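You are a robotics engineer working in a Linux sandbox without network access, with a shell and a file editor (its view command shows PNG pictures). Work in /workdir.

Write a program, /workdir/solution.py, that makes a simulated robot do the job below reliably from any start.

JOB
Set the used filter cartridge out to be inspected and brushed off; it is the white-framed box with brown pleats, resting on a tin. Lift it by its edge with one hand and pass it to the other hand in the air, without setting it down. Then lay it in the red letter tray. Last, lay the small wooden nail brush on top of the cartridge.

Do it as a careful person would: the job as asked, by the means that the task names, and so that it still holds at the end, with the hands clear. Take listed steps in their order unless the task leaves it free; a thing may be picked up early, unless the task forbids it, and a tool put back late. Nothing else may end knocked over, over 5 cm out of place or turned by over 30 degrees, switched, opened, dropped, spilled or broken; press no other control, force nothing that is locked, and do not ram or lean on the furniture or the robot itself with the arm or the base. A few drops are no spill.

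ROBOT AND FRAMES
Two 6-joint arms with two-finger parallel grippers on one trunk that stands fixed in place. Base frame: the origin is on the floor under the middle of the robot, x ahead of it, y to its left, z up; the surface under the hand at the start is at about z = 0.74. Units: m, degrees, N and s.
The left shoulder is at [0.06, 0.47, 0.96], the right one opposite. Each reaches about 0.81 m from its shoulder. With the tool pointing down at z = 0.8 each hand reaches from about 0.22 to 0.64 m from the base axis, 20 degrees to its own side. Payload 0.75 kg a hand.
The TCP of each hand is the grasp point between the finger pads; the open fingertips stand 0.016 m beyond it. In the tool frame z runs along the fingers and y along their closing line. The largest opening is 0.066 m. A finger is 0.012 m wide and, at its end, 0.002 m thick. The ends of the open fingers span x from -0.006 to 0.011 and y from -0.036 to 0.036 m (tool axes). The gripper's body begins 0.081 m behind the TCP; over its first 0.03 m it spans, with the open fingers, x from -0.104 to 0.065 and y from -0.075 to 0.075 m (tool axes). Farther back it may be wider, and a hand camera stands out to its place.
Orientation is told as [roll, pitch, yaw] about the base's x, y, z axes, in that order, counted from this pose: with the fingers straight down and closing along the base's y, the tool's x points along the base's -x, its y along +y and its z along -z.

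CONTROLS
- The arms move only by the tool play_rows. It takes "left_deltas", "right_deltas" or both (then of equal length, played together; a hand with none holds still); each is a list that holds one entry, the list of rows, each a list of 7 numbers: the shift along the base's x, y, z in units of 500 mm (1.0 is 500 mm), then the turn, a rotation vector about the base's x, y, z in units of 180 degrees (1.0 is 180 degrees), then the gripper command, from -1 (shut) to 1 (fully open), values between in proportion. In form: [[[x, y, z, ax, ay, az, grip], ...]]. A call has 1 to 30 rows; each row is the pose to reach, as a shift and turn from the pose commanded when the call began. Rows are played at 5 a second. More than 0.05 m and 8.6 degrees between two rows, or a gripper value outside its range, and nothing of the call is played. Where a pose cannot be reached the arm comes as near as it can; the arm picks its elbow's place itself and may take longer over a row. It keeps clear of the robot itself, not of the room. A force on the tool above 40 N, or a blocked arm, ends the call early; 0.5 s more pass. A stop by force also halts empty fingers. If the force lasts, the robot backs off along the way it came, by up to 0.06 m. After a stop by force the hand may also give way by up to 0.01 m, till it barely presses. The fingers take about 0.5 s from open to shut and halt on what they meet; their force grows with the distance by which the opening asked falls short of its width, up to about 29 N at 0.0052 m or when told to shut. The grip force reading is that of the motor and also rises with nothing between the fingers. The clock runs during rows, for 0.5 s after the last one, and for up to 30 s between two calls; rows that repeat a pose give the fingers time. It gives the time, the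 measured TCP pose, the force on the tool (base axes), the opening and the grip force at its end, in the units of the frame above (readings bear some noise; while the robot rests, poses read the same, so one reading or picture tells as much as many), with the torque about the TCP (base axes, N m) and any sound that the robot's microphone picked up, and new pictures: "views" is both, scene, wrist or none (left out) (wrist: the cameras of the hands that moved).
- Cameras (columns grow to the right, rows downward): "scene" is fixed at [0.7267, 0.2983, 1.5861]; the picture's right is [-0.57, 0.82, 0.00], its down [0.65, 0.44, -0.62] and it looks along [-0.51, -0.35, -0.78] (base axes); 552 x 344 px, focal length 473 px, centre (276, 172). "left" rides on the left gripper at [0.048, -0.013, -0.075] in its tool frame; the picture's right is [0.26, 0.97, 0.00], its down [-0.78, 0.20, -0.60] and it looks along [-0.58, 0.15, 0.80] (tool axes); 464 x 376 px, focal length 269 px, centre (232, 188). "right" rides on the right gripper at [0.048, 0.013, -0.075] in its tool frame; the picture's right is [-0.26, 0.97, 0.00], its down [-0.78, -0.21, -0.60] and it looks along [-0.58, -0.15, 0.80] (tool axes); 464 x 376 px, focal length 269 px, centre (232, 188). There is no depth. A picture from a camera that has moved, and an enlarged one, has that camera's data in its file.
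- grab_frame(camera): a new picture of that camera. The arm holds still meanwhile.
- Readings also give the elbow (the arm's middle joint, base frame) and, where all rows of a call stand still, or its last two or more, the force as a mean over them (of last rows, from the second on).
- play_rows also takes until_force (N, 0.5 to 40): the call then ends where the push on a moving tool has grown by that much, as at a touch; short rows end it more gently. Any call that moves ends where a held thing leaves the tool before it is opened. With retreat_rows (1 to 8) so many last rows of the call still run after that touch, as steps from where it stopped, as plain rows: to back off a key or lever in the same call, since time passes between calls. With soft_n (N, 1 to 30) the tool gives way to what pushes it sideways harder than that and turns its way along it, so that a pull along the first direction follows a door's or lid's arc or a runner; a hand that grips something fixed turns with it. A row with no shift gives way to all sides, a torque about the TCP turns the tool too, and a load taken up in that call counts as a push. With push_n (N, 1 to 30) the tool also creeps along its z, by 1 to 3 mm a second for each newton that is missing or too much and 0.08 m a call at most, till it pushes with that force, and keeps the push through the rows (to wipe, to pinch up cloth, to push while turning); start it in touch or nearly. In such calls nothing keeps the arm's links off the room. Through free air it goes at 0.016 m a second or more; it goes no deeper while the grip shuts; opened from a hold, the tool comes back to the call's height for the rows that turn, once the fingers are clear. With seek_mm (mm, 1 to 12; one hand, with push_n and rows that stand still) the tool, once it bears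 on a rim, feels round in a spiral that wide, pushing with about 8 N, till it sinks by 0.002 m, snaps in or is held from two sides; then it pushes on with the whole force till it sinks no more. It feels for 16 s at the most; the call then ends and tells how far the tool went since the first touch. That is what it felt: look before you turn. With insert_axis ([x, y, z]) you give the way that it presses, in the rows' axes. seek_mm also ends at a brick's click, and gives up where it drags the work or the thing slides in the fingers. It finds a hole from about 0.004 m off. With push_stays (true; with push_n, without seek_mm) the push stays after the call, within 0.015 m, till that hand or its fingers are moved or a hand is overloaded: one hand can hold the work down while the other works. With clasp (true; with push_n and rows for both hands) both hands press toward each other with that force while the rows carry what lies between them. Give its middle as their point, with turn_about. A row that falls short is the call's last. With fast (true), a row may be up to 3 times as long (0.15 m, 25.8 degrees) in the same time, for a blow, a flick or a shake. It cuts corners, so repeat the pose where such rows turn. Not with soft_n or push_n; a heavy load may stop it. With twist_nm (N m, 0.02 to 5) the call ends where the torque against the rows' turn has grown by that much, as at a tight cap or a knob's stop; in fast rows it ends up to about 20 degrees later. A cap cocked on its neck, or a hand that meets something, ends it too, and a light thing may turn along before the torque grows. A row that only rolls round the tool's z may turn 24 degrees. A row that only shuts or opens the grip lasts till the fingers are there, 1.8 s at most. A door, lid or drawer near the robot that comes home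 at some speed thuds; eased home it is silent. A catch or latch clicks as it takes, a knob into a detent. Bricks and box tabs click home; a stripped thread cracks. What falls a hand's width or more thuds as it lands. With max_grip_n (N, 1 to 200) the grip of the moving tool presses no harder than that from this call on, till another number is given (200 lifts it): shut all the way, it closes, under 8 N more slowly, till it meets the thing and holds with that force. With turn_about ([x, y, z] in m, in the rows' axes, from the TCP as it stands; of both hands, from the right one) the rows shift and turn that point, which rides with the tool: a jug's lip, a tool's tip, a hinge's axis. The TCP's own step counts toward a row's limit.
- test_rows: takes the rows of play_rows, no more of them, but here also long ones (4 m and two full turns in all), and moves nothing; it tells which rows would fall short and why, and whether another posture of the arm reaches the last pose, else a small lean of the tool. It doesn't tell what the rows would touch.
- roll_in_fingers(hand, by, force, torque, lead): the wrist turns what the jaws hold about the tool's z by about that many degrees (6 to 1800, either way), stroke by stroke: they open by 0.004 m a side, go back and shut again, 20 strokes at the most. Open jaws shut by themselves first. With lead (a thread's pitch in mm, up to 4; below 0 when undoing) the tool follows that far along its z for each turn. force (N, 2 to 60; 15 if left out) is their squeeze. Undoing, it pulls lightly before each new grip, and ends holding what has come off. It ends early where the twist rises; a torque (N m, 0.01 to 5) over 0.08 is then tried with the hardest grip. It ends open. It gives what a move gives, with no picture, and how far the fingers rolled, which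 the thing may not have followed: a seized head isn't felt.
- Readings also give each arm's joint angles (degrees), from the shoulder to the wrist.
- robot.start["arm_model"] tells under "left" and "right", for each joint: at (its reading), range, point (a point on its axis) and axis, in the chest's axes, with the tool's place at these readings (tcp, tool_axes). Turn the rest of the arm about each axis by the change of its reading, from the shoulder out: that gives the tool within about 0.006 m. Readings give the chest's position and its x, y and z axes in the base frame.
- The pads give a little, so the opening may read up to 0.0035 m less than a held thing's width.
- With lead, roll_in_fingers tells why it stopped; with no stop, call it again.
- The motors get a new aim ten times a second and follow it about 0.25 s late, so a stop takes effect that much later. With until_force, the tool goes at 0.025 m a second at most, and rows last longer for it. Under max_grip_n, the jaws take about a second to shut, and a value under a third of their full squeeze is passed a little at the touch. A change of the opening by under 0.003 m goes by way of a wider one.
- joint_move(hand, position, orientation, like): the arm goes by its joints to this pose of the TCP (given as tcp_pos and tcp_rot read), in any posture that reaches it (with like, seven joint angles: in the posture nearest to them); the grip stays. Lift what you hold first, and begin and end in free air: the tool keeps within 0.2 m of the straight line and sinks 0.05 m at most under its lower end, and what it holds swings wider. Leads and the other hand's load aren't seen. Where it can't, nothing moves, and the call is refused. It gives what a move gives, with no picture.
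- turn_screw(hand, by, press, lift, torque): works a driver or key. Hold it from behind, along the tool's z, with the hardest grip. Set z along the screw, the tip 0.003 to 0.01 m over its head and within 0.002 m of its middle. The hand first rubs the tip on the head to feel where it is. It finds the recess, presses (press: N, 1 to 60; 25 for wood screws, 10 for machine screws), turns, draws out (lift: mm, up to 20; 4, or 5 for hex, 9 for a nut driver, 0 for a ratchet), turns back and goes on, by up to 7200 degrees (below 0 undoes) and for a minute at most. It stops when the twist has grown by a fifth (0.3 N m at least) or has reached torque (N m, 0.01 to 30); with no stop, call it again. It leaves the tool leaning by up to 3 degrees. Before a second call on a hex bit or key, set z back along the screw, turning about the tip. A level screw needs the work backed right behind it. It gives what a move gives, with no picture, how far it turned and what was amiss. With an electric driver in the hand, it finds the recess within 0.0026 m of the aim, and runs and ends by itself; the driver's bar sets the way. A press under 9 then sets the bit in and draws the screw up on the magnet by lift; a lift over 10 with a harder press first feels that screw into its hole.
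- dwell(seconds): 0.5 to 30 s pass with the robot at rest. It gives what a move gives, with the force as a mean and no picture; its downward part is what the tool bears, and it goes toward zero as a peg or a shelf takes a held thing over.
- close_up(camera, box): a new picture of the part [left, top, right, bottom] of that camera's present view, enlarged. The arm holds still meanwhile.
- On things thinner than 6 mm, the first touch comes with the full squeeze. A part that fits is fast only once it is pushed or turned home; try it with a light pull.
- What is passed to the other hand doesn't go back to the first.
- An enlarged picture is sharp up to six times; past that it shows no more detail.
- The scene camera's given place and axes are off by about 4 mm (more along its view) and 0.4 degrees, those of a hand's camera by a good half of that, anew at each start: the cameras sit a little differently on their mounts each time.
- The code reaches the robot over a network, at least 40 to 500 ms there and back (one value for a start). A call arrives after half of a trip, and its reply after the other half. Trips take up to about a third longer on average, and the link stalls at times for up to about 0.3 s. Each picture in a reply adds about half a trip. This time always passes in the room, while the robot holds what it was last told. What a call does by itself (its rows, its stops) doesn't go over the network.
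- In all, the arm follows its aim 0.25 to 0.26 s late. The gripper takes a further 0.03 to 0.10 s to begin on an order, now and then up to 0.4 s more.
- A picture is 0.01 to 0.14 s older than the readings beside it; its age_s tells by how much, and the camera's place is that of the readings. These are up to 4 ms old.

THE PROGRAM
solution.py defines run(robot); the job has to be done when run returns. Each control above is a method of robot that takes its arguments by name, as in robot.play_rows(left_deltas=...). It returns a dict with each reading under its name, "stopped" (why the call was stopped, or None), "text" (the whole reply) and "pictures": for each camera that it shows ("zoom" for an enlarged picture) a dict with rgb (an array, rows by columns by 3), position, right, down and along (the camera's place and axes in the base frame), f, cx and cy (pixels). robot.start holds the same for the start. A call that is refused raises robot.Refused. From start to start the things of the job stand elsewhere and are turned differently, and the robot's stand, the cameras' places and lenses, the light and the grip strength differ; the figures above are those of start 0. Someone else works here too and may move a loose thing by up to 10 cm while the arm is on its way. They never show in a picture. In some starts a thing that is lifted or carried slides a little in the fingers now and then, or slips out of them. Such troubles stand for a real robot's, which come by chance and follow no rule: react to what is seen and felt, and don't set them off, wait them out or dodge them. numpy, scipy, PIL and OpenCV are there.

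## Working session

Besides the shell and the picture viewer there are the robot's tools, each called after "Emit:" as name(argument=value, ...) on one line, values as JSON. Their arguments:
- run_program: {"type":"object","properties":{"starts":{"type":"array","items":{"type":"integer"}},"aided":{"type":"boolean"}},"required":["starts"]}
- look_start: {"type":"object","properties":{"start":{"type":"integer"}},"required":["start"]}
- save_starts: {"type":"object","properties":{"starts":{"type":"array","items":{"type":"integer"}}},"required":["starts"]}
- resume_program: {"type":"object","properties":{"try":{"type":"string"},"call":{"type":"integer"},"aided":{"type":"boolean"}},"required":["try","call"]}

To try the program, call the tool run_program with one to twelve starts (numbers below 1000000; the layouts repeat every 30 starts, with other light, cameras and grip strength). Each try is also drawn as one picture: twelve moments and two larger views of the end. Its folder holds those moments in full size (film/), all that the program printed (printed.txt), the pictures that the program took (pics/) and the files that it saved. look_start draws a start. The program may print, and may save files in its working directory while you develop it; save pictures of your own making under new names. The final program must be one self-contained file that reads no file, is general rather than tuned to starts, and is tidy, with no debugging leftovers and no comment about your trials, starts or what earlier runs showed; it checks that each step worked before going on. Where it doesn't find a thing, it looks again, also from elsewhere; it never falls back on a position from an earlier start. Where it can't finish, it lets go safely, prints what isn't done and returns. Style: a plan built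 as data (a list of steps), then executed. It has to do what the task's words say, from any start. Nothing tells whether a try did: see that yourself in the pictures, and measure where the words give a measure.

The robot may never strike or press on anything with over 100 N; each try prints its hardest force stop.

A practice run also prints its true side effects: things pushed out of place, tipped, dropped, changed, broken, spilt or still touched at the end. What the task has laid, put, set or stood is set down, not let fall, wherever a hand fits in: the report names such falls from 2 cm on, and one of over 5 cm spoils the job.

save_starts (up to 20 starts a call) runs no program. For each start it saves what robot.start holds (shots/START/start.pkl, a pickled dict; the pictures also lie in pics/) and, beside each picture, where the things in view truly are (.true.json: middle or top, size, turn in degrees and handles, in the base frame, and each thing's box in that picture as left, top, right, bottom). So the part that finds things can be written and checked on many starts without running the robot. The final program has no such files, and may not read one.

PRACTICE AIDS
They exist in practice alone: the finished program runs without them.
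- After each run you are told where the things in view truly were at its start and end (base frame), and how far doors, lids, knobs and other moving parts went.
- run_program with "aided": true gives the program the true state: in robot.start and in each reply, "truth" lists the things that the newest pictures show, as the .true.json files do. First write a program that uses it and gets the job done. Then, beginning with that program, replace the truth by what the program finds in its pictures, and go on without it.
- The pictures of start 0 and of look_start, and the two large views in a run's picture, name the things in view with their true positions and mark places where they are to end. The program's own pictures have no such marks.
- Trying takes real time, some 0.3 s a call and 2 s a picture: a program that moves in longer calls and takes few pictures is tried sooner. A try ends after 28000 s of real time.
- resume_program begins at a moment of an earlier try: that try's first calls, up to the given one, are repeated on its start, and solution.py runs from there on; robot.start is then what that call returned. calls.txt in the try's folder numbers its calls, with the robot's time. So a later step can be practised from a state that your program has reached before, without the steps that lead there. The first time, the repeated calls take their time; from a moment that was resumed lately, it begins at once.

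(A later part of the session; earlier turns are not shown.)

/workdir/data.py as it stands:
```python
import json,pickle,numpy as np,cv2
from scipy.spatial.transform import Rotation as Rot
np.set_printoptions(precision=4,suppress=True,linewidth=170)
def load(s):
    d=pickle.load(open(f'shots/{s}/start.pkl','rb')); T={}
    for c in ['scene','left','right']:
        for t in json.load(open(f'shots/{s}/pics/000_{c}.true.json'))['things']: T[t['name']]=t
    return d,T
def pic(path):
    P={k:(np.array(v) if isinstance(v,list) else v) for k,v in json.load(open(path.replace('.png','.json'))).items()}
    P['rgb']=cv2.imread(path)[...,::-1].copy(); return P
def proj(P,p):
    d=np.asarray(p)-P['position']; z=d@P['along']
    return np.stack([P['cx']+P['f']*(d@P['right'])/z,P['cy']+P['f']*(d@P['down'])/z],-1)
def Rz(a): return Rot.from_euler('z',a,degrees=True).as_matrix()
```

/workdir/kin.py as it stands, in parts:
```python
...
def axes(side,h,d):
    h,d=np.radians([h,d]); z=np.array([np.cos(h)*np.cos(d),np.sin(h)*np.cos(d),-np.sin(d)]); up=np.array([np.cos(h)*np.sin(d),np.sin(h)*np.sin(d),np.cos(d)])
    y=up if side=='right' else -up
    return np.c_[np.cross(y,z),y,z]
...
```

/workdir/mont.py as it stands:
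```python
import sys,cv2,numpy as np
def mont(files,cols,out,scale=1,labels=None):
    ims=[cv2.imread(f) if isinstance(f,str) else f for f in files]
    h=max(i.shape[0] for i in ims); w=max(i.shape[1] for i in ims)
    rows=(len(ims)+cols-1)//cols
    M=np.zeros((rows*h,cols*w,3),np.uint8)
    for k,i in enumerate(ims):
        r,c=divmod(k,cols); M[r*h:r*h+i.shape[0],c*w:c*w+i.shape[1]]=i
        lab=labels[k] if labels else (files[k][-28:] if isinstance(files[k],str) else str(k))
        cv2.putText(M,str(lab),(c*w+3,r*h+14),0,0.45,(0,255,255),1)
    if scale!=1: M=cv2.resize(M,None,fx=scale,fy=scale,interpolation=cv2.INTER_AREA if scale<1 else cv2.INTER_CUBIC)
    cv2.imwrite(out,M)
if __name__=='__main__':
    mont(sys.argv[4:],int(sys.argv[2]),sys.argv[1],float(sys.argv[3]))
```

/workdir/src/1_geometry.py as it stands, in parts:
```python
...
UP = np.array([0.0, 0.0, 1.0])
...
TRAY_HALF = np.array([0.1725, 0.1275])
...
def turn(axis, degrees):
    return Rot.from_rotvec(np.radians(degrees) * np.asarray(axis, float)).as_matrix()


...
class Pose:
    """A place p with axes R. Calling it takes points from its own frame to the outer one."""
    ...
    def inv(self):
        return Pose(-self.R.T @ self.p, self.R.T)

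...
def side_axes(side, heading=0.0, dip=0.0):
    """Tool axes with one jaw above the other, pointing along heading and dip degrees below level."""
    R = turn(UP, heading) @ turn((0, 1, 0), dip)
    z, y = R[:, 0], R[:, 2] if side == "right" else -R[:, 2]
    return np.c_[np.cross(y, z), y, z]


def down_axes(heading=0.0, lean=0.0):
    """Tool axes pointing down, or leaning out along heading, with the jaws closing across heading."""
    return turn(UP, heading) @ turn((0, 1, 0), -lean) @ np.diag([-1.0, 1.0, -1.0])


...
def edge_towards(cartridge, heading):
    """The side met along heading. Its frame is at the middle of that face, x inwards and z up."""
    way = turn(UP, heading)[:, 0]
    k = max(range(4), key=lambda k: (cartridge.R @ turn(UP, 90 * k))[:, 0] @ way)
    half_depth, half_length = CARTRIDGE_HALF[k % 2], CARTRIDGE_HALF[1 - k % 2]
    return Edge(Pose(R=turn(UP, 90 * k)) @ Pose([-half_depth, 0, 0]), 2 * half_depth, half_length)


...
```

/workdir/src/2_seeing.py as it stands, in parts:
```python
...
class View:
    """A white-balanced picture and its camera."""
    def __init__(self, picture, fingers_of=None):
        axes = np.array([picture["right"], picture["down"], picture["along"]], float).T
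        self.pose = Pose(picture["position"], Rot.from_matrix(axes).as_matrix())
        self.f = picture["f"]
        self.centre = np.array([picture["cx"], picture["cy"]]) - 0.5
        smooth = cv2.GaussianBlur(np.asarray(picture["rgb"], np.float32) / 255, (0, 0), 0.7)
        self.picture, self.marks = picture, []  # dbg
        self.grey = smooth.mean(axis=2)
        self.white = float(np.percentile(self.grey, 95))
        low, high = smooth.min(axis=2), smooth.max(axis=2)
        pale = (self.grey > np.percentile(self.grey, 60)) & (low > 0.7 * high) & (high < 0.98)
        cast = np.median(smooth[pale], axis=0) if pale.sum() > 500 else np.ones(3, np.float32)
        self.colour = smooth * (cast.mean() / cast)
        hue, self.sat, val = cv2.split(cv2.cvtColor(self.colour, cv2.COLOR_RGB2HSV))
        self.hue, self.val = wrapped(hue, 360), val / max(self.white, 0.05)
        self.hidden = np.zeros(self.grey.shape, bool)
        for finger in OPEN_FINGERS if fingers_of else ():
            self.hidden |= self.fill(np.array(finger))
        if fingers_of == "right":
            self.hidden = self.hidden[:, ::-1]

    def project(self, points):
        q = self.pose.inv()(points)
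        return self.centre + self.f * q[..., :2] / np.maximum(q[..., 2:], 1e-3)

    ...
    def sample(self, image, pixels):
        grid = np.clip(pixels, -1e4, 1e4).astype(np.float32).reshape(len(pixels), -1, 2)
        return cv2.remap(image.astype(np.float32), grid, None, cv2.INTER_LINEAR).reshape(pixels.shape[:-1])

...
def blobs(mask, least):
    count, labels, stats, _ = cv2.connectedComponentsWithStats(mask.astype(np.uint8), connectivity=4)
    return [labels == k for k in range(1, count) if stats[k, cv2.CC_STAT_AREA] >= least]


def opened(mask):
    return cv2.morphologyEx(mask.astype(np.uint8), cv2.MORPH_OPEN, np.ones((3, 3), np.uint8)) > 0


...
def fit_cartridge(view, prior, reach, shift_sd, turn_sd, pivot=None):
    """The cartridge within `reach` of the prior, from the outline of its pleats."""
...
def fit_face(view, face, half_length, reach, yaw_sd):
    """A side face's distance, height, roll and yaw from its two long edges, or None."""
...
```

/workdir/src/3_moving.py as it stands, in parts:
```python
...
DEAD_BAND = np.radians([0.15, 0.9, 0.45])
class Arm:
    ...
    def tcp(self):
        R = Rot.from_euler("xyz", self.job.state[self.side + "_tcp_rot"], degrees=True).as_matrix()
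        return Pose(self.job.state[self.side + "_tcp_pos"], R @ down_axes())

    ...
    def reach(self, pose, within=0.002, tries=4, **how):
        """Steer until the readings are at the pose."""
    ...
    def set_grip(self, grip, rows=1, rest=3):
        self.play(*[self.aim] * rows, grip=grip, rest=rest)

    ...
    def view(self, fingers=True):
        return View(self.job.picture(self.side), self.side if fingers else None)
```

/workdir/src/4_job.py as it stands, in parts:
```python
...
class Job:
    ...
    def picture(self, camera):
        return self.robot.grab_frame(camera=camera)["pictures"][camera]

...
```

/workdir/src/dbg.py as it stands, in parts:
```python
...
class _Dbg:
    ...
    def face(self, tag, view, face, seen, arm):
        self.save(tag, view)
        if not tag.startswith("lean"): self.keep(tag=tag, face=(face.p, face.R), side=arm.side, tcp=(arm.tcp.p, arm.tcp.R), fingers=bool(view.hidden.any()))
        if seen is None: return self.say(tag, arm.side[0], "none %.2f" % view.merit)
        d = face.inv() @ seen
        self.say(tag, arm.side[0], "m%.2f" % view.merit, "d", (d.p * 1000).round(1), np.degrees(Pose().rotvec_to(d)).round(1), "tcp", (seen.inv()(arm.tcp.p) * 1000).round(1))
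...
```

```bash
cd /workdir && mkdir -p ex && cat > ex/head.py <<'E'

class J:
    pass
def setup(robot, aim):
    job = J(); job.robot, job.state = robot, None
    job.state = robot.dwell(seconds=0.5)
    arm = Arm.__new__(Arm); arm.job, arm.side = job, "right"
    arm.aim, arm.grip, arm.slack = Pose(*aim), -1.0, DEAD_BAND * [-1, 1, -1]
    arm.shoulder = np.array([0.06, -0.47, 0.96])
    return job, arm
class DBG:
    move = staticmethod(lambda arm: (print("TEXT", arm.job.state["text"][:200]) if arm.job.state["stopped"] else None))
KN = {}
def truth(robot):
    r = robot.grab_frame(camera="left")
    for t in r["truth"]: KN[t["name"]] = t
    return KN["used filter cassette"], KN["letter tray"]
def show(robot, arm, tag, goal=None, off=np.zeros(3)):
    c, t = truth(robot)
    tilt = np.arcsin((c["foot_top_z"][1] - c["foot_top_z"][0]) / np.hypot(.17, .04)) - np.arctan2(.04, .17)
    near = np.array([c["centre"][1] - 0.085 * np.cos(tilt) - 0.02 * np.sin(tilt), c["centre"][2] + 0.085 * np.sin(tilt) - 0.02 * np.cos(tilt)])
    far = c["centre"][1] + 0.085 * np.cos(tilt) - 0.02 * np.sin(tilt)
    tip = arm.tcp([0, -arm.opening / 2, 0.016]) + off
    z = arm.tcp.R[:, 2]
    print("%-10s" % tag, "tilt %.1f(%s) yaw %s near %s far %.3f foot %.3f | tip %s dip %.1f under %.0f off %.0f | tray %s %s" % (np.degrees(tilt), c["tilt"], c["yaw"], near.round(3), far, c["foot_top_z"][0], tip[1:].round(3), np.degrees(np.arcsin(-z[2])), 1000 * (tip[1:] - near) @ z[1:], 1000 * (near - tip[1:]) @ arm.tcp.R[1:, 1], t["centre"][:2], t["yaw"]), "err", ((arm.tcp.p - goal.p) * 1000).round() if goal else "", arm.job.state["right_contact_force"])
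    return near
AIM = (np.array([ 0.43458301, -0.168399  ,  0.82345196]), np.array([[-0.99949068, -0.03103624, -0.00742486],[-0.02187088,  0.4967703 ,  0.86760644],[-0.02323879,  0.86732694, -0.49719608]]))
E
cat > ex/a.py <<'E'
def run(robot):
    job, arm = setup(robot, AIM)
    near = show(robot, arm, "start")
    tip = arm.tcp([0, -0.02, 0.016 - 0.039]); off = np.r_[0, near - tip[1:]]; print("off", off)
    arm.set_grip(1, rows=5, rest=1); show(robot, arm, "open", None, off)
    # steepen about the near edge
    def about(deg):
        t = arm.tcp; pv = t([0, -0.033, 0.016 - 0.035]); R = turn((1, 0, 0), -deg)
        return Pose(pv + R @ (t.p - pv), R @ t.R)
    g = about(12); arm.reach(g, step=0.008, turn_step=3); show(robot, arm, "steep", g, off)
    for k in range(5):
        g = g @ Pose([0, 0, -0.008]); arm.reach(g, step=0.004, tries=1); show(robot, arm, "back", g, off)
E
cat src/1_geometry.py src/2_seeing.py src/3_moving.py ex/head.py ex/a.py > solution.py
```

```text
(no output)
```

Emit:
resume_program(try="006_start3", call=75, aided=true)

```text
start 3: the program ran to its end; ended at 102 s after 17 calls; force stops 0; side effects: filter pad used is still touched; picture: runs/007_start3/film.png
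truly, at the start (base frame, m): used filter cassette middle [0.37, 0.15, 0.87], turned -90.0 degrees; offcut tray top [0.41, -0.15, 0.744], turned -90.0 degrees; nail brush middle [0.263, -0.403, 0.757], turned -111.0 degrees; letter tray middle [0.41, -0.15, 0.772], turned -90.0 degrees; key ring tin middle [0.37, 0.15, 0.78], turned -90.0 degrees; amber laser shield middle [0.772, -0.275, 1.06], slid to 0.165 (shut 0.0, open 0.165); metal card middle [0.569, 0.041, 0.743], turned -90.0 degrees
truly, at the end (base frame, m): used filter cassette middle [0.406, -0.119, 0.801], turned -93.0 degrees; nail brush middle [0.263, -0.403, 0.757], turned -111.0 degrees; letter tray middle [0.41, -0.15, 0.772], turned -90.0 degrees; metal card middle [0.569, 0.041, 0.743], turned -90.0 degrees; grey spacer middle [0.538, 0.084, 0.748], turned -90.0 degrees; lid middle [0.37, 0.15, 0.828], turned -90.0 degrees; grey spacer middle [0.597, 0.084, 0.748], turned -90.0 degrees; key ring tin middle [0.37, 0.15, 0.78], turned -90.0 degrees; slatted aluminium tray middle [0.799, -0.278, 0.76], turned -91.0 degrees; amber laser shield middle [0.772, -0.275, 1.06], slid to 0.165 (shut 0.0, open 0.165); laser engraver middle [0.834, -0.244, 0.92], turned -90.0 degrees
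truly, parts that move: amber laser shield slides from 0 (shut) to 165 (open) mm: 165 at the start, 165 to 165 on the way, 165 at the end
start      tilt 32.9(32) yaw -91.0 near [-0.2    0.838] far -0.058 foot 0.746 | tip [-0.167  0.798] dip 30.1 under 49 off 18 | tray [0.41, -0.15] -90.0 err  [-8.5, -2.1, 5.2]
off [ 0.         -0.00018986  0.01999558]
open       tilt 27.1(27) yaw -91.0 near [-0.205  0.822] far -0.053 foot 0.744 | tip [-0.173  0.808] dip 29.9 under 35 off -4 | tray [0.41, -0.15] -90.0 err  [-10.5, -2.0, 5.9]
steep      tilt 24.1(24) yaw -92.0 near [-0.204  0.813] far -0.049 foot 0.744 | tip [-0.177  0.801] dip 42.3 under 28 off -9 | tray [0.41, -0.15] -90.0 err [-0.  0. -1.] [0.7, -2.0, -9.8]
back       tilt 24.5(25) yaw -92.0 near [-0.204  0.815] far -0.049 foot 0.744 | tip [-0.183  0.807] dip 42.1 under 21 off -7 | tray [0.41, -0.15] -90.0 err [ 1.  0. -1.] [12.6, 6.0, -11.3]
back       tilt 25.4(26) yaw -92.0 near [-0.203  0.817] far -0.050 foot 0.744 | tip [-0.19   0.814] dip 42.0 under 13 off -6 | tray [0.41, -0.15] -90.0 err [ 1. -1.  1.] [12.3, 6.5, -12.0]
back       tilt 25.8(26) yaw -93.0 near [-0.204  0.818] far -0.051 foot 0.744 | tip [-0.195  0.817] dip 42.0 under 8 off -6 | tray [0.41, -0.15] -90.0 err [-1.  0. -1.] [7.6, 4.8, -12.6]
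back       tilt 27.5(27) yaw -93.0 near [-0.204  0.823] far -0.053 foot 0.744 | tip [-0.2    0.824] dip 41.7 under 2 off -3 | tray [0.41, -0.15] -90.0 err [2. 0. 0.] [13.0, 6.4, -11.4]
back       tilt 27.9(28) yaw -93.0 near [-0.203  0.823] far -0.053 foot 0.744 | tip [-0.206  0.829] dip 41.6 under -6 off -2 | tray [0.41, -0.15] -90.0 err [1. 0. 0.] [13.7, 5.5, -11.0]
```

```bash
cd /workdir && cat > ex/a.py <<'E'
def run(robot):
    job, arm = setup(robot, AIM)
    near = show(robot, arm, "start")
    tip = arm.tcp([0, -0.02, 0.016 - 0.039]); off = np.r_[0, near - tip[1:]]; off[2] -= 0.002; print("off", off)
    arm.set_grip(1, rows=5, rest=1); show(robot, arm, "open", None, off)
    x0 = arm.tcp.p[0]
    def pose(height, dip, under, gap):
        tilt = np.arcsin(height / 0.17); axes = side_axes("right", 90, dip)
        near = np.array([x0, -0.15 + 0.1225 - gap - 0.17 * np.cos(tilt), 0.744 + height])
        return Pose(near + (under - 0.016) * axes[:, 2] + 0.033 * axes[:, 1] - off, axes)
    for a in [(0.068, 42, 0.03, 0.024), (0.06, 44, 0.02, 0.02), (0.05, 46, 0.016, 0.016), (0.04, 48, 0.012, 0.014), (0.033, 50, 0.008, 0.012), (0.027, 52, 0.004, 0.012), (0.023, 54, 0.0, 0.012), (0.02, 55, -0.005, 0.012), (0.02, 55, -0.01, 0.012), (0.02, 55, -0.015, 0.012)]:
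        g = pose(*a); arm.reach(g, step=0.006, turn_step=3, tries=2); show(robot, arm, "%.3f" % a[0], g, off)
E
cat src/1_geometry.py src/2_seeing.py src/3_moving.py ex/head.py ex/a.py > solution.py
```

```text
(no output)
```

Emit:
resume_program(try="006_start3", call=75, aided=true)

```text
start 3: the program ran to its end; ended at 119 s after 31 calls; force stops 0; side effects: filter pad used is still touched; picture: runs/008_start3/film.png
truly, at the start (base frame, m): used filter cassette middle [0.37, 0.15, 0.87], turned -90.0 degrees; offcut tray top [0.41, -0.15, 0.744], turned -90.0 degrees; nail brush middle [0.263, -0.403, 0.757], turned -111.0 degrees; letter tray middle [0.41, -0.15, 0.772], turned -90.0 degrees; key ring tin middle [0.37, 0.15, 0.78], turned -90.0 degrees; amber laser shield middle [0.772, -0.275, 1.06], slid to 0.165 (shut 0.0, open 0.165); metal card middle [0.569, 0.041, 0.743], turned -90.0 degrees
truly, at the end (base frame, m): used filter cassette middle [0.4, -0.139, 0.781], turned -92.0 degrees; offcut tray top [0.407, -0.158, 0.744], turned -91.0 degrees; nail brush middle [0.263, -0.403, 0.757], turned -111.0 degrees; letter tray middle [0.407, -0.158, 0.772], turned -91.0 degrees; metal card middle [0.569, 0.041, 0.743], turned -90.0 degrees; grey spacer middle [0.538, 0.084, 0.748], turned -90.0 degrees; lid middle [0.37, 0.15, 0.828], turned -90.0 degrees; grey spacer middle [0.597, 0.084, 0.748], turned -90.0 degrees; key ring tin middle [0.37, 0.15, 0.78], turned -90.0 degrees; slatted aluminium tray middle [0.799, -0.278, 0.76], turned -91.0 degrees; amber laser shield middle [0.772, -0.275, 1.06], slid to 0.165 (shut 0.0, open 0.165)
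truly, parts that move: amber laser shield slides from 0 (shut) to 165 (open) mm: 165 at the start, 165 to 165 on the way, 165 at the end
start      tilt 32.9(32) yaw -91.0 near [-0.2    0.838] far -0.058 foot 0.746 | tip [-0.167  0.798] dip 30.1 under 49 off 18 | tray [0.41, -0.15] -90.0 err  [-9.7, -2.6, 4.6]
off [ 0.00000000e+00 -8.98647154e-05  1.81955779e-02]
open       tilt 27.1(27) yaw -91.0 near [-0.205  0.822] far -0.053 foot 0.744 | tip [-0.173  0.806] dip 29.9 under 36 off -2 | tray [0.41, -0.15] -90.0 err  [-10.3, -3.5, 6.9]
0.068      tilt 20.9(21) yaw -93.0 near [-0.212  0.805] far -0.053 foot 0.744 | tip [-0.186  0.79 ] dip 42.1 under 29 off -7 | tray [0.408, -0.154] -91.0 err [-3. -0. -2.] [12.4, 5.2, -10.5]
0.060      tilt 19.3(19) yaw -92.0 near [-0.213  0.8  ] far -0.052 foot 0.744 | tip [-0.193  0.789] dip 44.3 under 22 off -6 | tray [0.408, -0.155] -91.0 err [ 0. -1. -1.] [-0.4, -0.6, -10.6]
0.050      tilt 17.8(18) yaw -92.0 near [-0.213  0.796] far -0.051 foot 0.744 | tip [-0.194  0.785] dip 45.8 under 21 off -6 | tray [0.408, -0.155] -91.0 err [2. 1. 3.] [-1.7, -1.9, 4.0]
0.040      tilt 13.7(14) yaw -92.0 near [-0.214  0.785] far -0.049 foot 0.744 | tip [-0.199  0.775] dip 48.2 under 17 off -5 | tray [0.408, -0.154] -91.0 err [ 1. -0.  0.] [-4.8, -4.5, 9.0]
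0.033      tilt 11.8(12) yaw -92.0 near [-0.215  0.779] far -0.049 foot 0.744 | tip [-0.202  0.772] dip 49.7 under 14 off -6 | tray [0.408, -0.154] -91.0 err [ 1. -1.  1.] [-8.4, -6.0, 9.1]
0.027      tilt 10.4(10) yaw -92.0 near [-0.215  0.775] far -0.048 foot 0.744 | tip [-0.204  0.769] dip 51.8 under 12 off -5 | tray [0.408, -0.154] -91.0 err [1. 1. 1.] [-5.8, -4.9, 9.3]
0.023      tilt 10.7(11) yaw -93.0 near [-0.214  0.775] far -0.047 foot 0.744 | tip [-0.205  0.771] dip 53.7 under 9 off -5 | tray [0.408, -0.154] -91.0 err [1. 3. 4.] [-5.0, -4.1, 11.3]
0.020      tilt 10.4(10) yaw -92.0 near [-0.217  0.775] far -0.050 foot 0.744 | tip [-0.208  0.771] dip 54.7 under 8 off -5 | tray [0.408, -0.154] -91.0 err [1. 3. 3.] [9.9, 8.3, 10.3]
0.020      tilt 11.1(11) yaw -92.0 near [-0.225  0.777] far -0.058 foot 0.744 | tip [-0.217  0.774] dip 55.5 under 7 off -5 | tray [0.408, -0.157] -91.0 err [ 1. -2.  2.] [-9.3, -5.7, 22.4]
0.020      tilt 11.5(12) yaw -92.0 near [-0.226  0.778] far -0.060 foot 0.744 | tip [-0.219  0.774] dip 55.4 under 8 off -4 | tray [0.407, -0.158] -91.0 err [-1. -1. -2.] [-8.9, -0.7, 4.6]
```

```bash
cd /workdir && cat > ex/a.py <<'E'
def run(robot):
    job, arm = setup(robot, AIM)
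    near = show(robot, arm, "start")
    tip = arm.tcp([0, -0.02, 0.016 - 0.039]); off = np.r_[0, near - tip[1:]]; off[2] -= 0.002; print("off", off)
    x0 = arm.tcp.p[0]
    def pose(y, height, dip, under):
        axes = side_axes("right", 90, dip - 2.8)
        return Pose(np.array([x0, y, 0.744 + height]) + (under - 0.016) * axes[:, 2] + 0.033 * axes[:, 1] - off, axes)
    arm.set_grip(1, rows=5, rest=1); show(robot, arm, "open", None, off)
    for a in [(-0.204, 0.076, 47.5, 0.036), (-0.204, 0.076, 47.5, 0.012), (-0.204, 0.035, 47.5, 0.012), (-0.204, 0.035, 47.5, 0.006), (-0.204, 0.035, 47.5, 0.0), (-0.204, 0.035, 47.5, -0.005), (-0.204, 0.035, 47.5, -0.01), (-0.204, 0.035, 47.5, -0.015), (-0.204, 0.035, 47.5, -0.02), (-0.204, 0.035, 47.5, -0.06)]:
        g = pose(*a); arm.reach(g, step=0.006, turn_step=3, tries=2); show(robot, arm, "%.3f" % a[3], g, off)
E
cat src/1_geometry.py src/2_seeing.py src/3_moving.py ex/head.py ex/a.py > solution.py
cat > t8.py <<'E'
from data import *
exec(open('src/1_geometry.py').read())
prof=np.array([(0,.002),(.025,.014),(.049,.025),(.065,.027),(.097,.027),(.097,.05),(.127,.05)])
for s in range(30):
    d,T=load(s); b=T['nail brush']; t=T['letter tray']
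    tray=Pose([*t['centre'][:2],.74],turn(UP,t['yaw']+90))
    out=[]
    for op in (.066,.05):
        g=Pose([*b['centre'][:2],.768],down_axes(b['yaw']))
        pts=np.array([(x,sy*(op/2+o),.016-bk) for bk,o in prof for sy in(-1,1) for x in (-.008,.011)])
        q=tray.inv()(g(pts)); dd=np.maximum(np.abs(q[:,:2])-TRAY_HALF,0); dz=np.maximum(q[:,2]-.065,0)
        ins=(np.abs(q[:,:2])-TRAY_HALF).max(1)
        c=np.where(ins<0,np.maximum(ins,q[:,2]-.065),np.hypot(np.linalg.norm(dd,axis=1),dz)); out.append(round(c.min()*1000))
    print(s,b['centre'][:2],b['yaw'],out,'r',round(np.hypot(b['centre'][0]-.06,b['centre'][1]+.47),2))
E
python3 t8.py
```

```text
0 [0.373, -0.348] -96.0 [55, 56] r 0.34
1 [0.446, -0.331] 13.0 [-4, 3] r 0.41
2 [0.422, -0.342] 33.0 [76, 81] r 0.38
3 [0.263, -0.403] -111.0 [98, 99] r 0.21
4 [0.43, -0.358] -12.0 [21, 29] r 0.39
5 [0.27, -0.427] -33.0 [45, 51] r 0.21
6 [0.438, -0.4] 52.0 [30, 35] r 0.38
7 [0.35, -0.393] -28.0 [58, 62] r 0.3
8 [0.282, -0.401] 176.0 [60, 65] r 0.23
9 [0.385, -0.366] 22.0 [32, 39] r 0.34
10 [0.348, -0.388] -75.0 [85, 87] r 0.3
11 [0.247, -0.346] 157.0 [12, 19] r 0.22
12 [0.306, -0.383] 30.0 [51, 57] r 0.26
13 [0.296, -0.457] 53.0 [85, 90] r 0.24
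14 [0.432, -0.39] -170.0 [53, 57] r 0.38
15 [0.498, -0.377] -124.0 [54, 58] r 0.45
16 [0.403, -0.384] -158.0 [48, 55] r 0.35
17 [0.389, -0.33] 173.0 [-4, 2] r 0.36
18 [0.444, -0.375] -1.0 [39, 47] r 0.4
19 [0.307, -0.407] -176.0 [64, 70] r 0.25
20 [0.357, -0.367] -96.0 [72, 73] r 0.31
21 [0.449, -0.406] 34.0 [43, 49] r 0.39
22 [0.326, -0.327] -3.0 [-4, -1] r 0.3
23 [0.393, -0.434] 133.0 [61, 66] r 0.33
24 [0.466, -0.404] 146.0 [69, 74] r 0.41
25 [0.351, -0.36] 3.0 [24, 32] r 0.31
26 [0.471, -0.419] 106.0 [68, 70] r 0.41
27 [0.433, -0.409] 110.0 [104, 107] r 0.38
28 [0.465, -0.262] -140.0 [77, 83] r 0.46
29 [0.454, -0.404] -85.0 [110, 111] r 0.4
```

Emit:
resume_program(try="006_start3", call=75, aided=true)

```text
start 3: the program ran to its end; ended at 121 s after 31 calls; force stops 0; side effects: none; picture: runs/009_start3/film.png
truly, at the start (base frame, m): used filter cassette middle [0.37, 0.15, 0.87], turned -90.0 degrees; offcut tray top [0.41, -0.15, 0.744], turned -90.0 degrees; nail brush middle [0.263, -0.403, 0.757], turned -111.0 degrees; letter tray middle [0.41, -0.15, 0.772], turned -90.0 degrees; key ring tin middle [0.37, 0.15, 0.78], turned -90.0 degrees; amber laser shield middle [0.772, -0.275, 1.06], slid to 0.165 (shut 0.0, open 0.165); metal card middle [0.569, 0.041, 0.743], turned -90.0 degrees
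truly, at the end (base frame, m): used filter cassette middle [0.405, -0.13, 0.764], turned -91.0 degrees; offcut tray top [0.41, -0.164, 0.744], turned -92.0 degrees; nail brush middle [0.263, -0.403, 0.757], turned -111.0 degrees; letter tray middle [0.41, -0.164, 0.772], turned -92.0 degrees; lid middle [0.37, 0.15, 0.828], turned -90.0 degrees; metal card middle [0.569, 0.041, 0.743], turned -90.0 degrees; grey spacer middle [0.538, 0.084, 0.748], turned -90.0 degrees; key ring tin middle [0.37, 0.15, 0.78], turned -90.0 degrees; grey spacer middle [0.597, 0.084, 0.748], turned -90.0 degrees; slatted aluminium tray middle [0.799, -0.278, 0.76], turned -91.0 degrees; amber laser shield middle [0.772, -0.275, 1.06], slid to 0.165 (shut 0.0, open 0.165); laser engraver middle [0.834, -0.244, 0.92], turned -90.0 degrees
truly, parts that move: amber laser shield slides from 0 (shut) to 165 (open) mm: 165 at the start, 165 to 165 on the way, 165 at the end
start      tilt 32.9(32) yaw -91.0 near [-0.2    0.838] far -0.058 foot 0.746 | tip [-0.167  0.798] dip 30.1 under 49 off 18 | tray [0.41, -0.15] -90.0 err  [-9.7, -2.6, 4.6]
off [ 0.00000000e+00 -8.98647154e-05  1.81955779e-02]
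open       tilt 27.1(27) yaw -91.0 near [-0.205  0.822] far -0.053 foot 0.744 | tip [-0.173  0.806] dip 29.9 under 36 off -2 | tray [0.41, -0.15] -90.0 err  [-9.1, -3.2, 6.4]
0.036      tilt 22.5(22) yaw -93.0 near [-0.204  0.809] far -0.047 foot 0.744 | tip [-0.179  0.794] dip 45.0 under 29 off -7 | tray [0.41, -0.15] -90.0 err [-1. -0. -1.] [-0.1, -1.8, -10.7]
0.012      tilt 24.5(24) yaw -93.0 near [-0.204  0.814] far -0.049 foot 0.744 | tip [-0.196  0.812] dip 44.9 under 7 off -4 | tray [0.41, -0.15] -90.0 err [ 1. -0.  1.] [12.5, 6.0, -11.1]
0.012      tilt 12.2(12) yaw -90.0 near [-0.201  0.779] far -0.035 foot 0.744 | tip [-0.194  0.777] dip 44.4 under 7 off -4 | tray [0.411, -0.15] -90.0 err [2. 1. 6.] [-15.9, -5.0, 18.8]
0.006      tilt 11.8(12) yaw -90.0 near [-0.202  0.779] far -0.036 foot 0.744 | tip [-0.195  0.777] dip 44.3 under 7 off -4 | tray [0.411, -0.151] -90.0 err [-0.  3.  1.] [9.9, 12.1, 14.6]
0.000      tilt 11.8(12) yaw -92.0 near [-0.213  0.779] far -0.047 foot 0.744 | tip [-0.208  0.777] dip 45.2 under 5 off -2 | tray [0.411, -0.162] -91.0 err [-1. -4. -2.] [-2.0, -0.2, 0.8]
-0.005     tilt 11.5(12) yaw -92.0 near [-0.214  0.778] far -0.048 foot 0.744 | tip [-0.21   0.778] dip 45.2 under 3 off -3 | tray [0.41, -0.163] -92.0 err [-2. -2. -5.] [12.7, 6.3, -9.6]
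-0.010     tilt 14.8(15) yaw -91.0 near [-0.215  0.787] far -0.051 foot 0.744 | tip [-0.211  0.786] dip 44.7 under 4 off -2 | tray [0.41, -0.164] -92.0 err [2. 0. 0.] [-2.0, 0.3, -10.3]
-0.015     tilt 15.9(16) yaw -92.0 near [-0.217  0.79 ] far -0.054 foot 0.744 | tip [-0.214  0.79 ] dip 44.4 under 2 off -2 | tray [0.41, -0.164] -92.0 err [-1.  0.  0.] [11.6, 5.9, -13.1]
-0.020     tilt 15.9(16) yaw -92.0 near [-0.217  0.79 ] far -0.054 foot 0.744 | tip [-0.219  0.793] dip 44.6 under -3 off -1 | tray [0.41, -0.164] -92.0 err [ 0. -1. -0.] [11.7, 5.1, -12.2]
-0.060     tilt 0.0(0) yaw -91.0 near [-0.215  0.744] far -0.045 foot 0.744 | tip [-0.246  0.822] dip 44.7 under -77 off -33 | tray [0.41, -0.164] -92.0 err [-1.  0.  1.] [3.4, 0.4, 2.7]
```

```bash
cd /workdir && cat > ex/a.py <<'E'
def run(robot):
    job, arm = setup(robot, AIM)
    near = show(robot, arm, "start")
    def snap(k):
        r = robot.grab_frame(camera="scene"); v = View(r["pictures"]["scene"]); c = v.project(np.array([0.42, -0.2, 0.82]))
        r = robot.close_up(camera="scene", box=[int(c[0] - 65), int(c[1] - 50), int(c[0] + 65), int(c[1] + 50)])
        cv2.imwrite("z%d.png" % k, r["pictures"]["zoom"]["rgb"][..., ::-1])
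        cv2.imwrite("w%d.png" % k, robot.grab_frame(camera="right")["pictures"]["right"]["rgb"][..., ::-1])
    snap(0)
    tip = arm.tcp([0, -0.02, 0.016 - 0.039]); off = np.r_[0, near - tip[1:]]; off[2] -= 0.002; print("off", off)
    x0 = arm.tcp.p[0]
    def pose(y, height, dip, under):
        axes = side_axes("right", 90, dip - 2.8)
        return Pose(np.array([x0, y, 0.744 + height]) + (under - 0.016) * axes[:, 2] + 0.033 * axes[:, 1] - off, axes)
    arm.set_grip(1, rows=5, rest=1); show(robot, arm, "open", None, off); snap(1)
    for k, a in enumerate([(-0.204, 0.076, 47.5, 0.036), (-0.204, 0.076, 47.5, 0.012), (-0.204, 0.05, 47.5, 0.012), (-0.204, 0.035, 47.5, 0.012)]):
        g = pose(*a); arm.reach(g, step=0.006, turn_step=3, tries=2); show(robot, arm, "%.3f" % a[3], g, off); snap(k + 2)
E
cat src/1_geometry.py src/2_seeing.py src/3_moving.py ex/head.py ex/a.py > solution.py
```

```text
(no output)
```

Emit:
resume_program(try="006_start3", call=75, aided=true)

```text
start 3: the program ran to its end; ended at 109 s after 33 calls; force stops 0; side effects: filter pad used is still touched; offcut tray is still touched; picture: runs/010_start3/film.png
truly, at the start (base frame, m): used filter cassette middle [0.37, 0.15, 0.87], turned -90.0 degrees; offcut tray top [0.41, -0.15, 0.744], turned -90.0 degrees; nail brush middle [0.263, -0.403, 0.757], turned -111.0 degrees; letter tray middle [0.41, -0.15, 0.772], turned -90.0 degrees; key ring tin middle [0.37, 0.15, 0.78], turned -90.0 degrees; amber laser shield middle [0.772, -0.275, 1.06], slid to 0.165 (shut 0.0, open 0.165); metal card middle [0.569, 0.041, 0.743], turned -90.0 degrees
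truly, at the end (base frame, m): used filter cassette middle [0.403, -0.112, 0.781], turned -90.0 degrees; nail brush middle [0.263, -0.403, 0.757], turned -111.0 degrees; letter tray middle [0.412, -0.148, 0.772], turned -90.0 degrees; metal card middle [0.569, 0.041, 0.743], turned -90.0 degrees; grey spacer middle [0.538, 0.084, 0.748], turned -90.0 degrees; grey spacer middle [0.597, 0.084, 0.748], turned -90.0 degrees; lid middle [0.37, 0.15, 0.828], turned -90.0 degrees; key ring tin middle [0.37, 0.15, 0.78], turned -90.0 degrees; slatted aluminium tray middle [0.799, -0.278, 0.76], turned -91.0 degrees; amber laser shield middle [0.772, -0.275, 1.06], slid to 0.165 (shut 0.0, open 0.165); laser engraver middle [0.834, -0.244, 0.92], turned -90.0 degrees
truly, parts that move: amber laser shield slides from 0 (shut) to 165 (open) mm: 165 at the start, 165 to 165 on the way, 165 at the end
start      tilt 32.9(32) yaw -91.0 near [-0.2    0.838] far -0.058 foot 0.746 | tip [-0.167  0.798] dip 30.1 under 49 off 18 | tray [0.41, -0.15] -90.0 err  [-9.7, -2.6, 4.6]
off [ 0.00000000e+00 -8.98647154e-05  1.81955779e-02]
open       tilt 27.1(27) yaw -91.0 near [-0.205  0.822] far -0.053 foot 0.744 | tip [-0.173  0.806] dip 30.0 under 36 off -2 | tray [0.41, -0.15] -90.0 err  [-10.0, -3.4, 7.0]
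0.036      tilt 22.9(23) yaw -93.0 near [-0.204  0.81 ] far -0.047 foot 0.744 | tip [-0.178  0.794] dip 44.8 under 30 off -8 | tray [0.41, -0.15] -90.0 err [-0.  1. -0.] [0.8, -2.2, -9.8]
0.012      tilt 24.5(24) yaw -93.0 near [-0.204  0.814] far -0.049 foot 0.744 | tip [-0.196  0.812] dip 44.9 under 7 off -4 | tray [0.41, -0.15] -90.0 err [ 1. -1.  0.] [11.7, 7.1, -11.7]
0.012      tilt 14.4(14) yaw -91.0 near [-0.202  0.787] far -0.038 foot 0.744 | tip [-0.195  0.784] dip 44.4 under 7 off -3 | tray [0.41, -0.15] -90.0 err [-1.  0. -1.] [-10.8, -6.2, 5.1]
0.012      tilt 12.2(12) yaw -90.0 near [-0.199  0.779] far -0.033 foot 0.744 | tip [-0.192  0.777] dip 43.9 under 7 off -4 | tray [0.412, -0.148] -90.0 err [3. 3. 7.] [2.0, 0.7, 19.2]
```

```bash
cd /workdir && python3 mont.py v/a.png 3 1.2 runs/010_start3/w{0,1,2,3,4,5}.png; python3 mont.py v/b.png 3 1.1 runs/010_start3/z{0,1,2,3,4,5}.png
```

```text
(no output)
```

View /workdir/v/a.png

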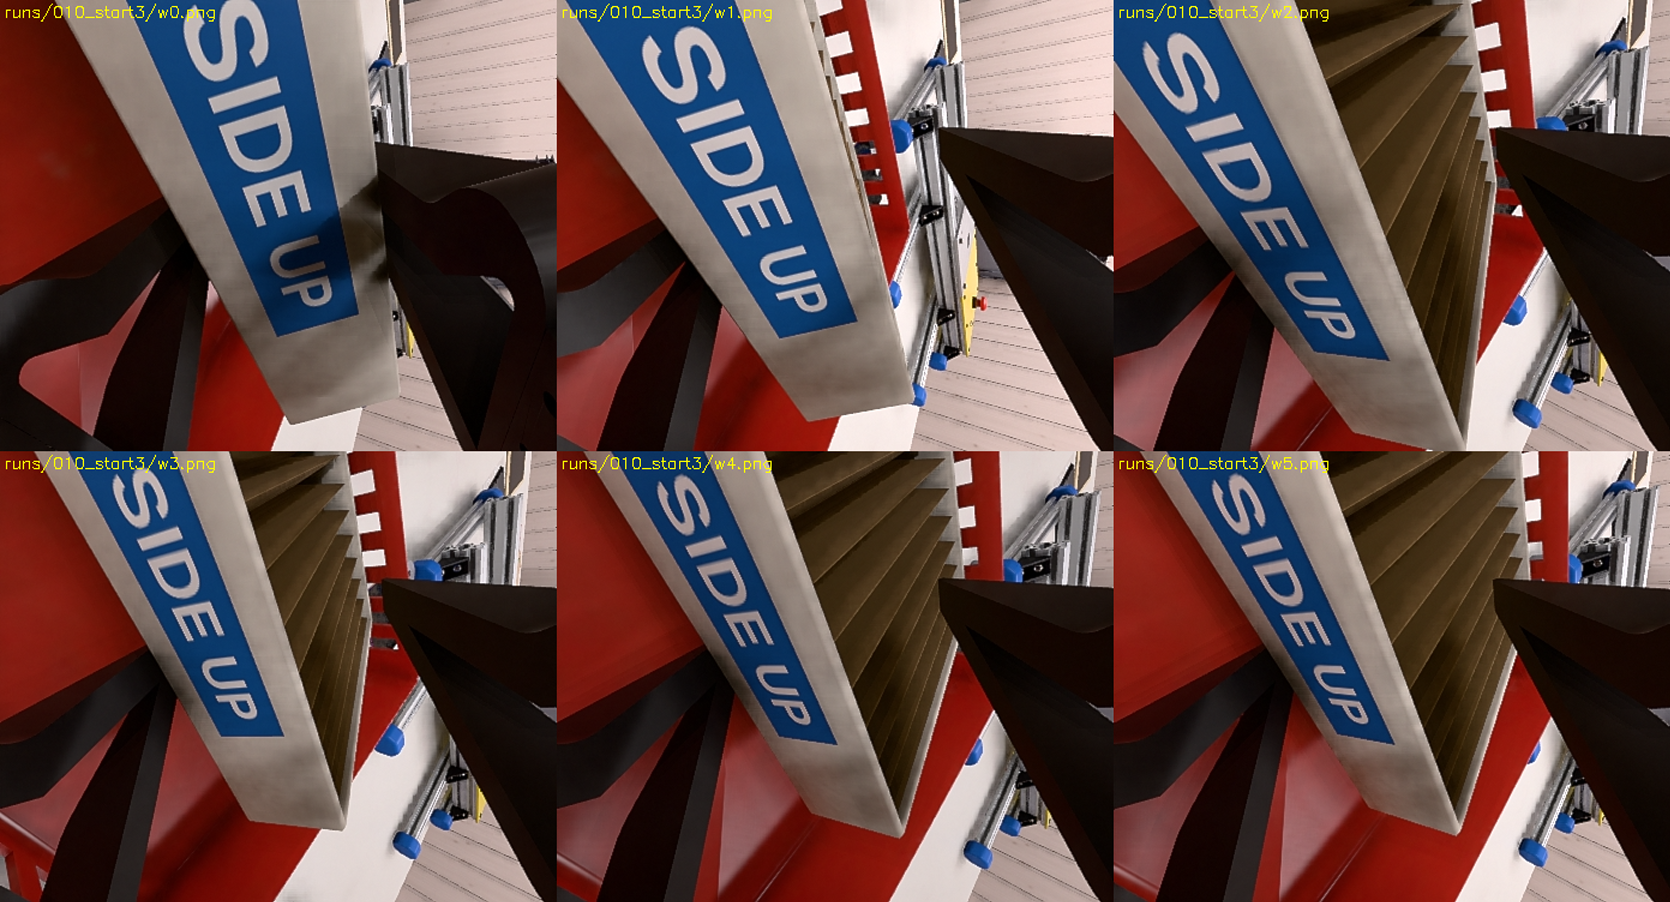

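View /workdir/v/b.png

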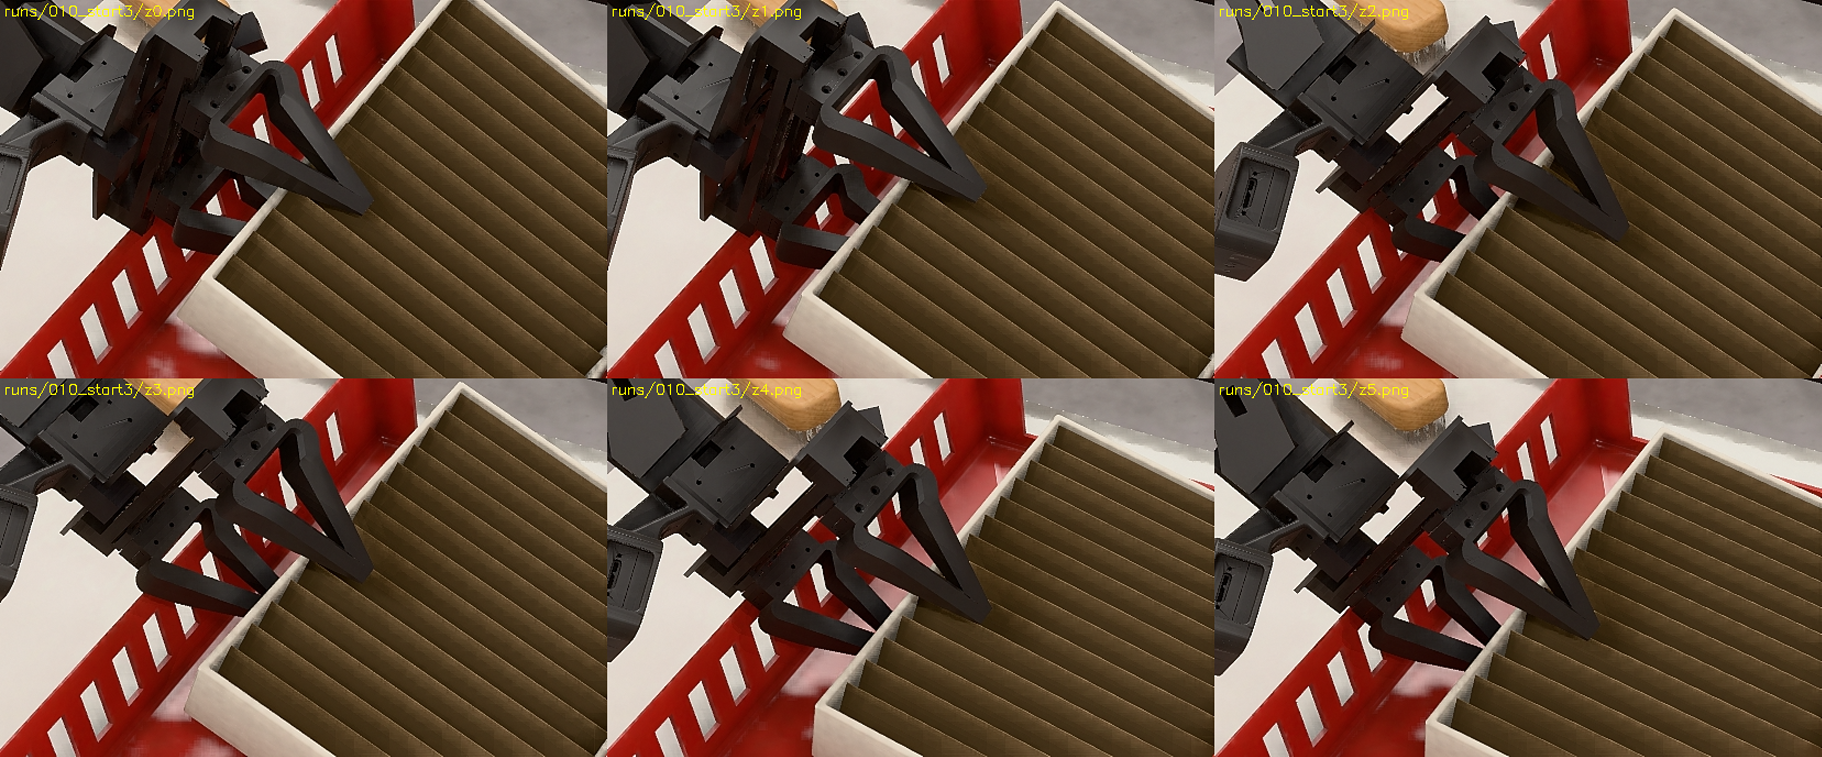

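```bash
cd /workdir && cat > t9.py <<'E'
from data import *
import glob
exec(open('src/1_geometry.py').read()+open('src/2_seeing.py').read())
from mont import mont
def unroll(view,face,hl):
    t,z=np.meshgrid(np.arange(hl+.02,-hl-.02,-.00025),np.arange(.03,-.03,-.00025))
    px=view.project(face(np.stack([0*t,t,z],-1))); rgb=view.picture['rgb'].astype(np.float32)
    im=np.stack([view.sample(rgb[...,c],px) for c in (2,1,0)],-1).astype(np.uint8).copy()
    b=view.sample((np.abs(view.hue+150)<30)&(view.sat>.45),px)>.5
    bl=blobs(opened(b),2000)
    if bl:
        m=max(bl,key=np.sum); print('z %.4f %.4f'%(np.percentile(z[m],.5),np.percentile(z[m],99.5)),'t %.4f %.4f'%(np.percentile(t[m],.1),np.percentile(t[m],99.9)))
    for zz in (40,200): im[zz,::4]=(0,255,0)
    for tt in (80,im.shape[1]-80): im[::4,tt]=(0,255,0)
    return im
ims=[]
for s in (1,3,9,10,12,13,14,18):
    d,T=load(s); v=View(d['pictures']['left'],'left'); c=T['used filter cassette']
    p,sh=fit_cartridge(v,Pose(c['centre']),.05,.03,5)
    print(s,round(sh,2),end=' ')
    if sh>.5:
        e=edge_towards(p,0); ims.append(unroll(v,p@e.frame,e.half_length))
    else: print()
for run in ('006_start1','006_start3'):
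  pics=[pic(f) for f in sorted(glob.glob(f'runs/{run}/pics/*_right.png'))]
  for f in sorted(glob.glob(f'runs/{run}/k*.pkl')):
    k=pickle.load(open(f,'rb'))
    if k['side']!='right' or not k['tag'].startswith('line'): continue
    tcp=Pose(*k['tcp']); P=min(pics,key=lambda P:np.linalg.norm(P['position']-tcp([.048,.013,-.075])))
    v=View(P,'right'); seen=fit_face(v,Pose(*k['face']),.11,.045,6)
    w,sh=fit_cartridge(v,seen@edge_towards(Pose(),90).frame.inv(),.02,(.002,.02,.001),(1,6,3),edge_towards(Pose(),90).frame)
    if sh>.3: seen=w@edge_towards(Pose(),90).frame
    print(f,round(sh,2),end=' '); ims.append(unroll(v,seen,.11))
mont(ims[:6]+ims[-10::2]+ims[-8:-5],2,'v/a.png',.9)
E
python3 t9.py
```

```text
1 0.93 3 0.86 9 0.43 
10 0.61 12 0.49 
13 0.48 
14 0.77 18 0.85 runs/006_start1/k030.pkl 0.25 z -0.0113 0.0095 t -0.0128 0.0597
runs/006_start1/k032.pkl 0.24 z -0.0113 0.0095 t -0.0125 0.0600
runs/006_start1/k035.pkl 0.23 z -0.0115 0.0095 t -0.0128 0.0550
runs/006_start1/k037.pkl 0.25 z -0.0113 0.0097 t -0.0130 0.0572
runs/006_start1/k039.pkl 0.24 z -0.0113 0.0097 t -0.0128 0.0570
runs/006_start1/k052.pkl 0.09 z -0.0110 0.0097 t -0.0460 0.0492
runs/006_start1/k055.pkl 0.44 z -0.0143 0.0085 t -0.0610 0.0537
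runs/006_start1/k058.pkl 0.43 z -0.0138 0.0090 t -0.0653 0.0520
runs/006_start3/k024.pkl 0.27 z -0.0110 0.0105 t -0.0240 0.0632
runs/006_start3/k026.pkl 0.0 z -0.0108 0.0105 t -0.0218 0.0605
runs/006_start3/k028.pkl 0.0 z -0.0105 0.0105 t -0.0210 0.0582
runs/006_start3/k030.pkl 0.0 z -0.0108 0.0107 t -0.0230 0.0557
runs/006_start3/k032.pkl 0.0 z -0.0108 0.0105 t -0.0220 0.0585
```

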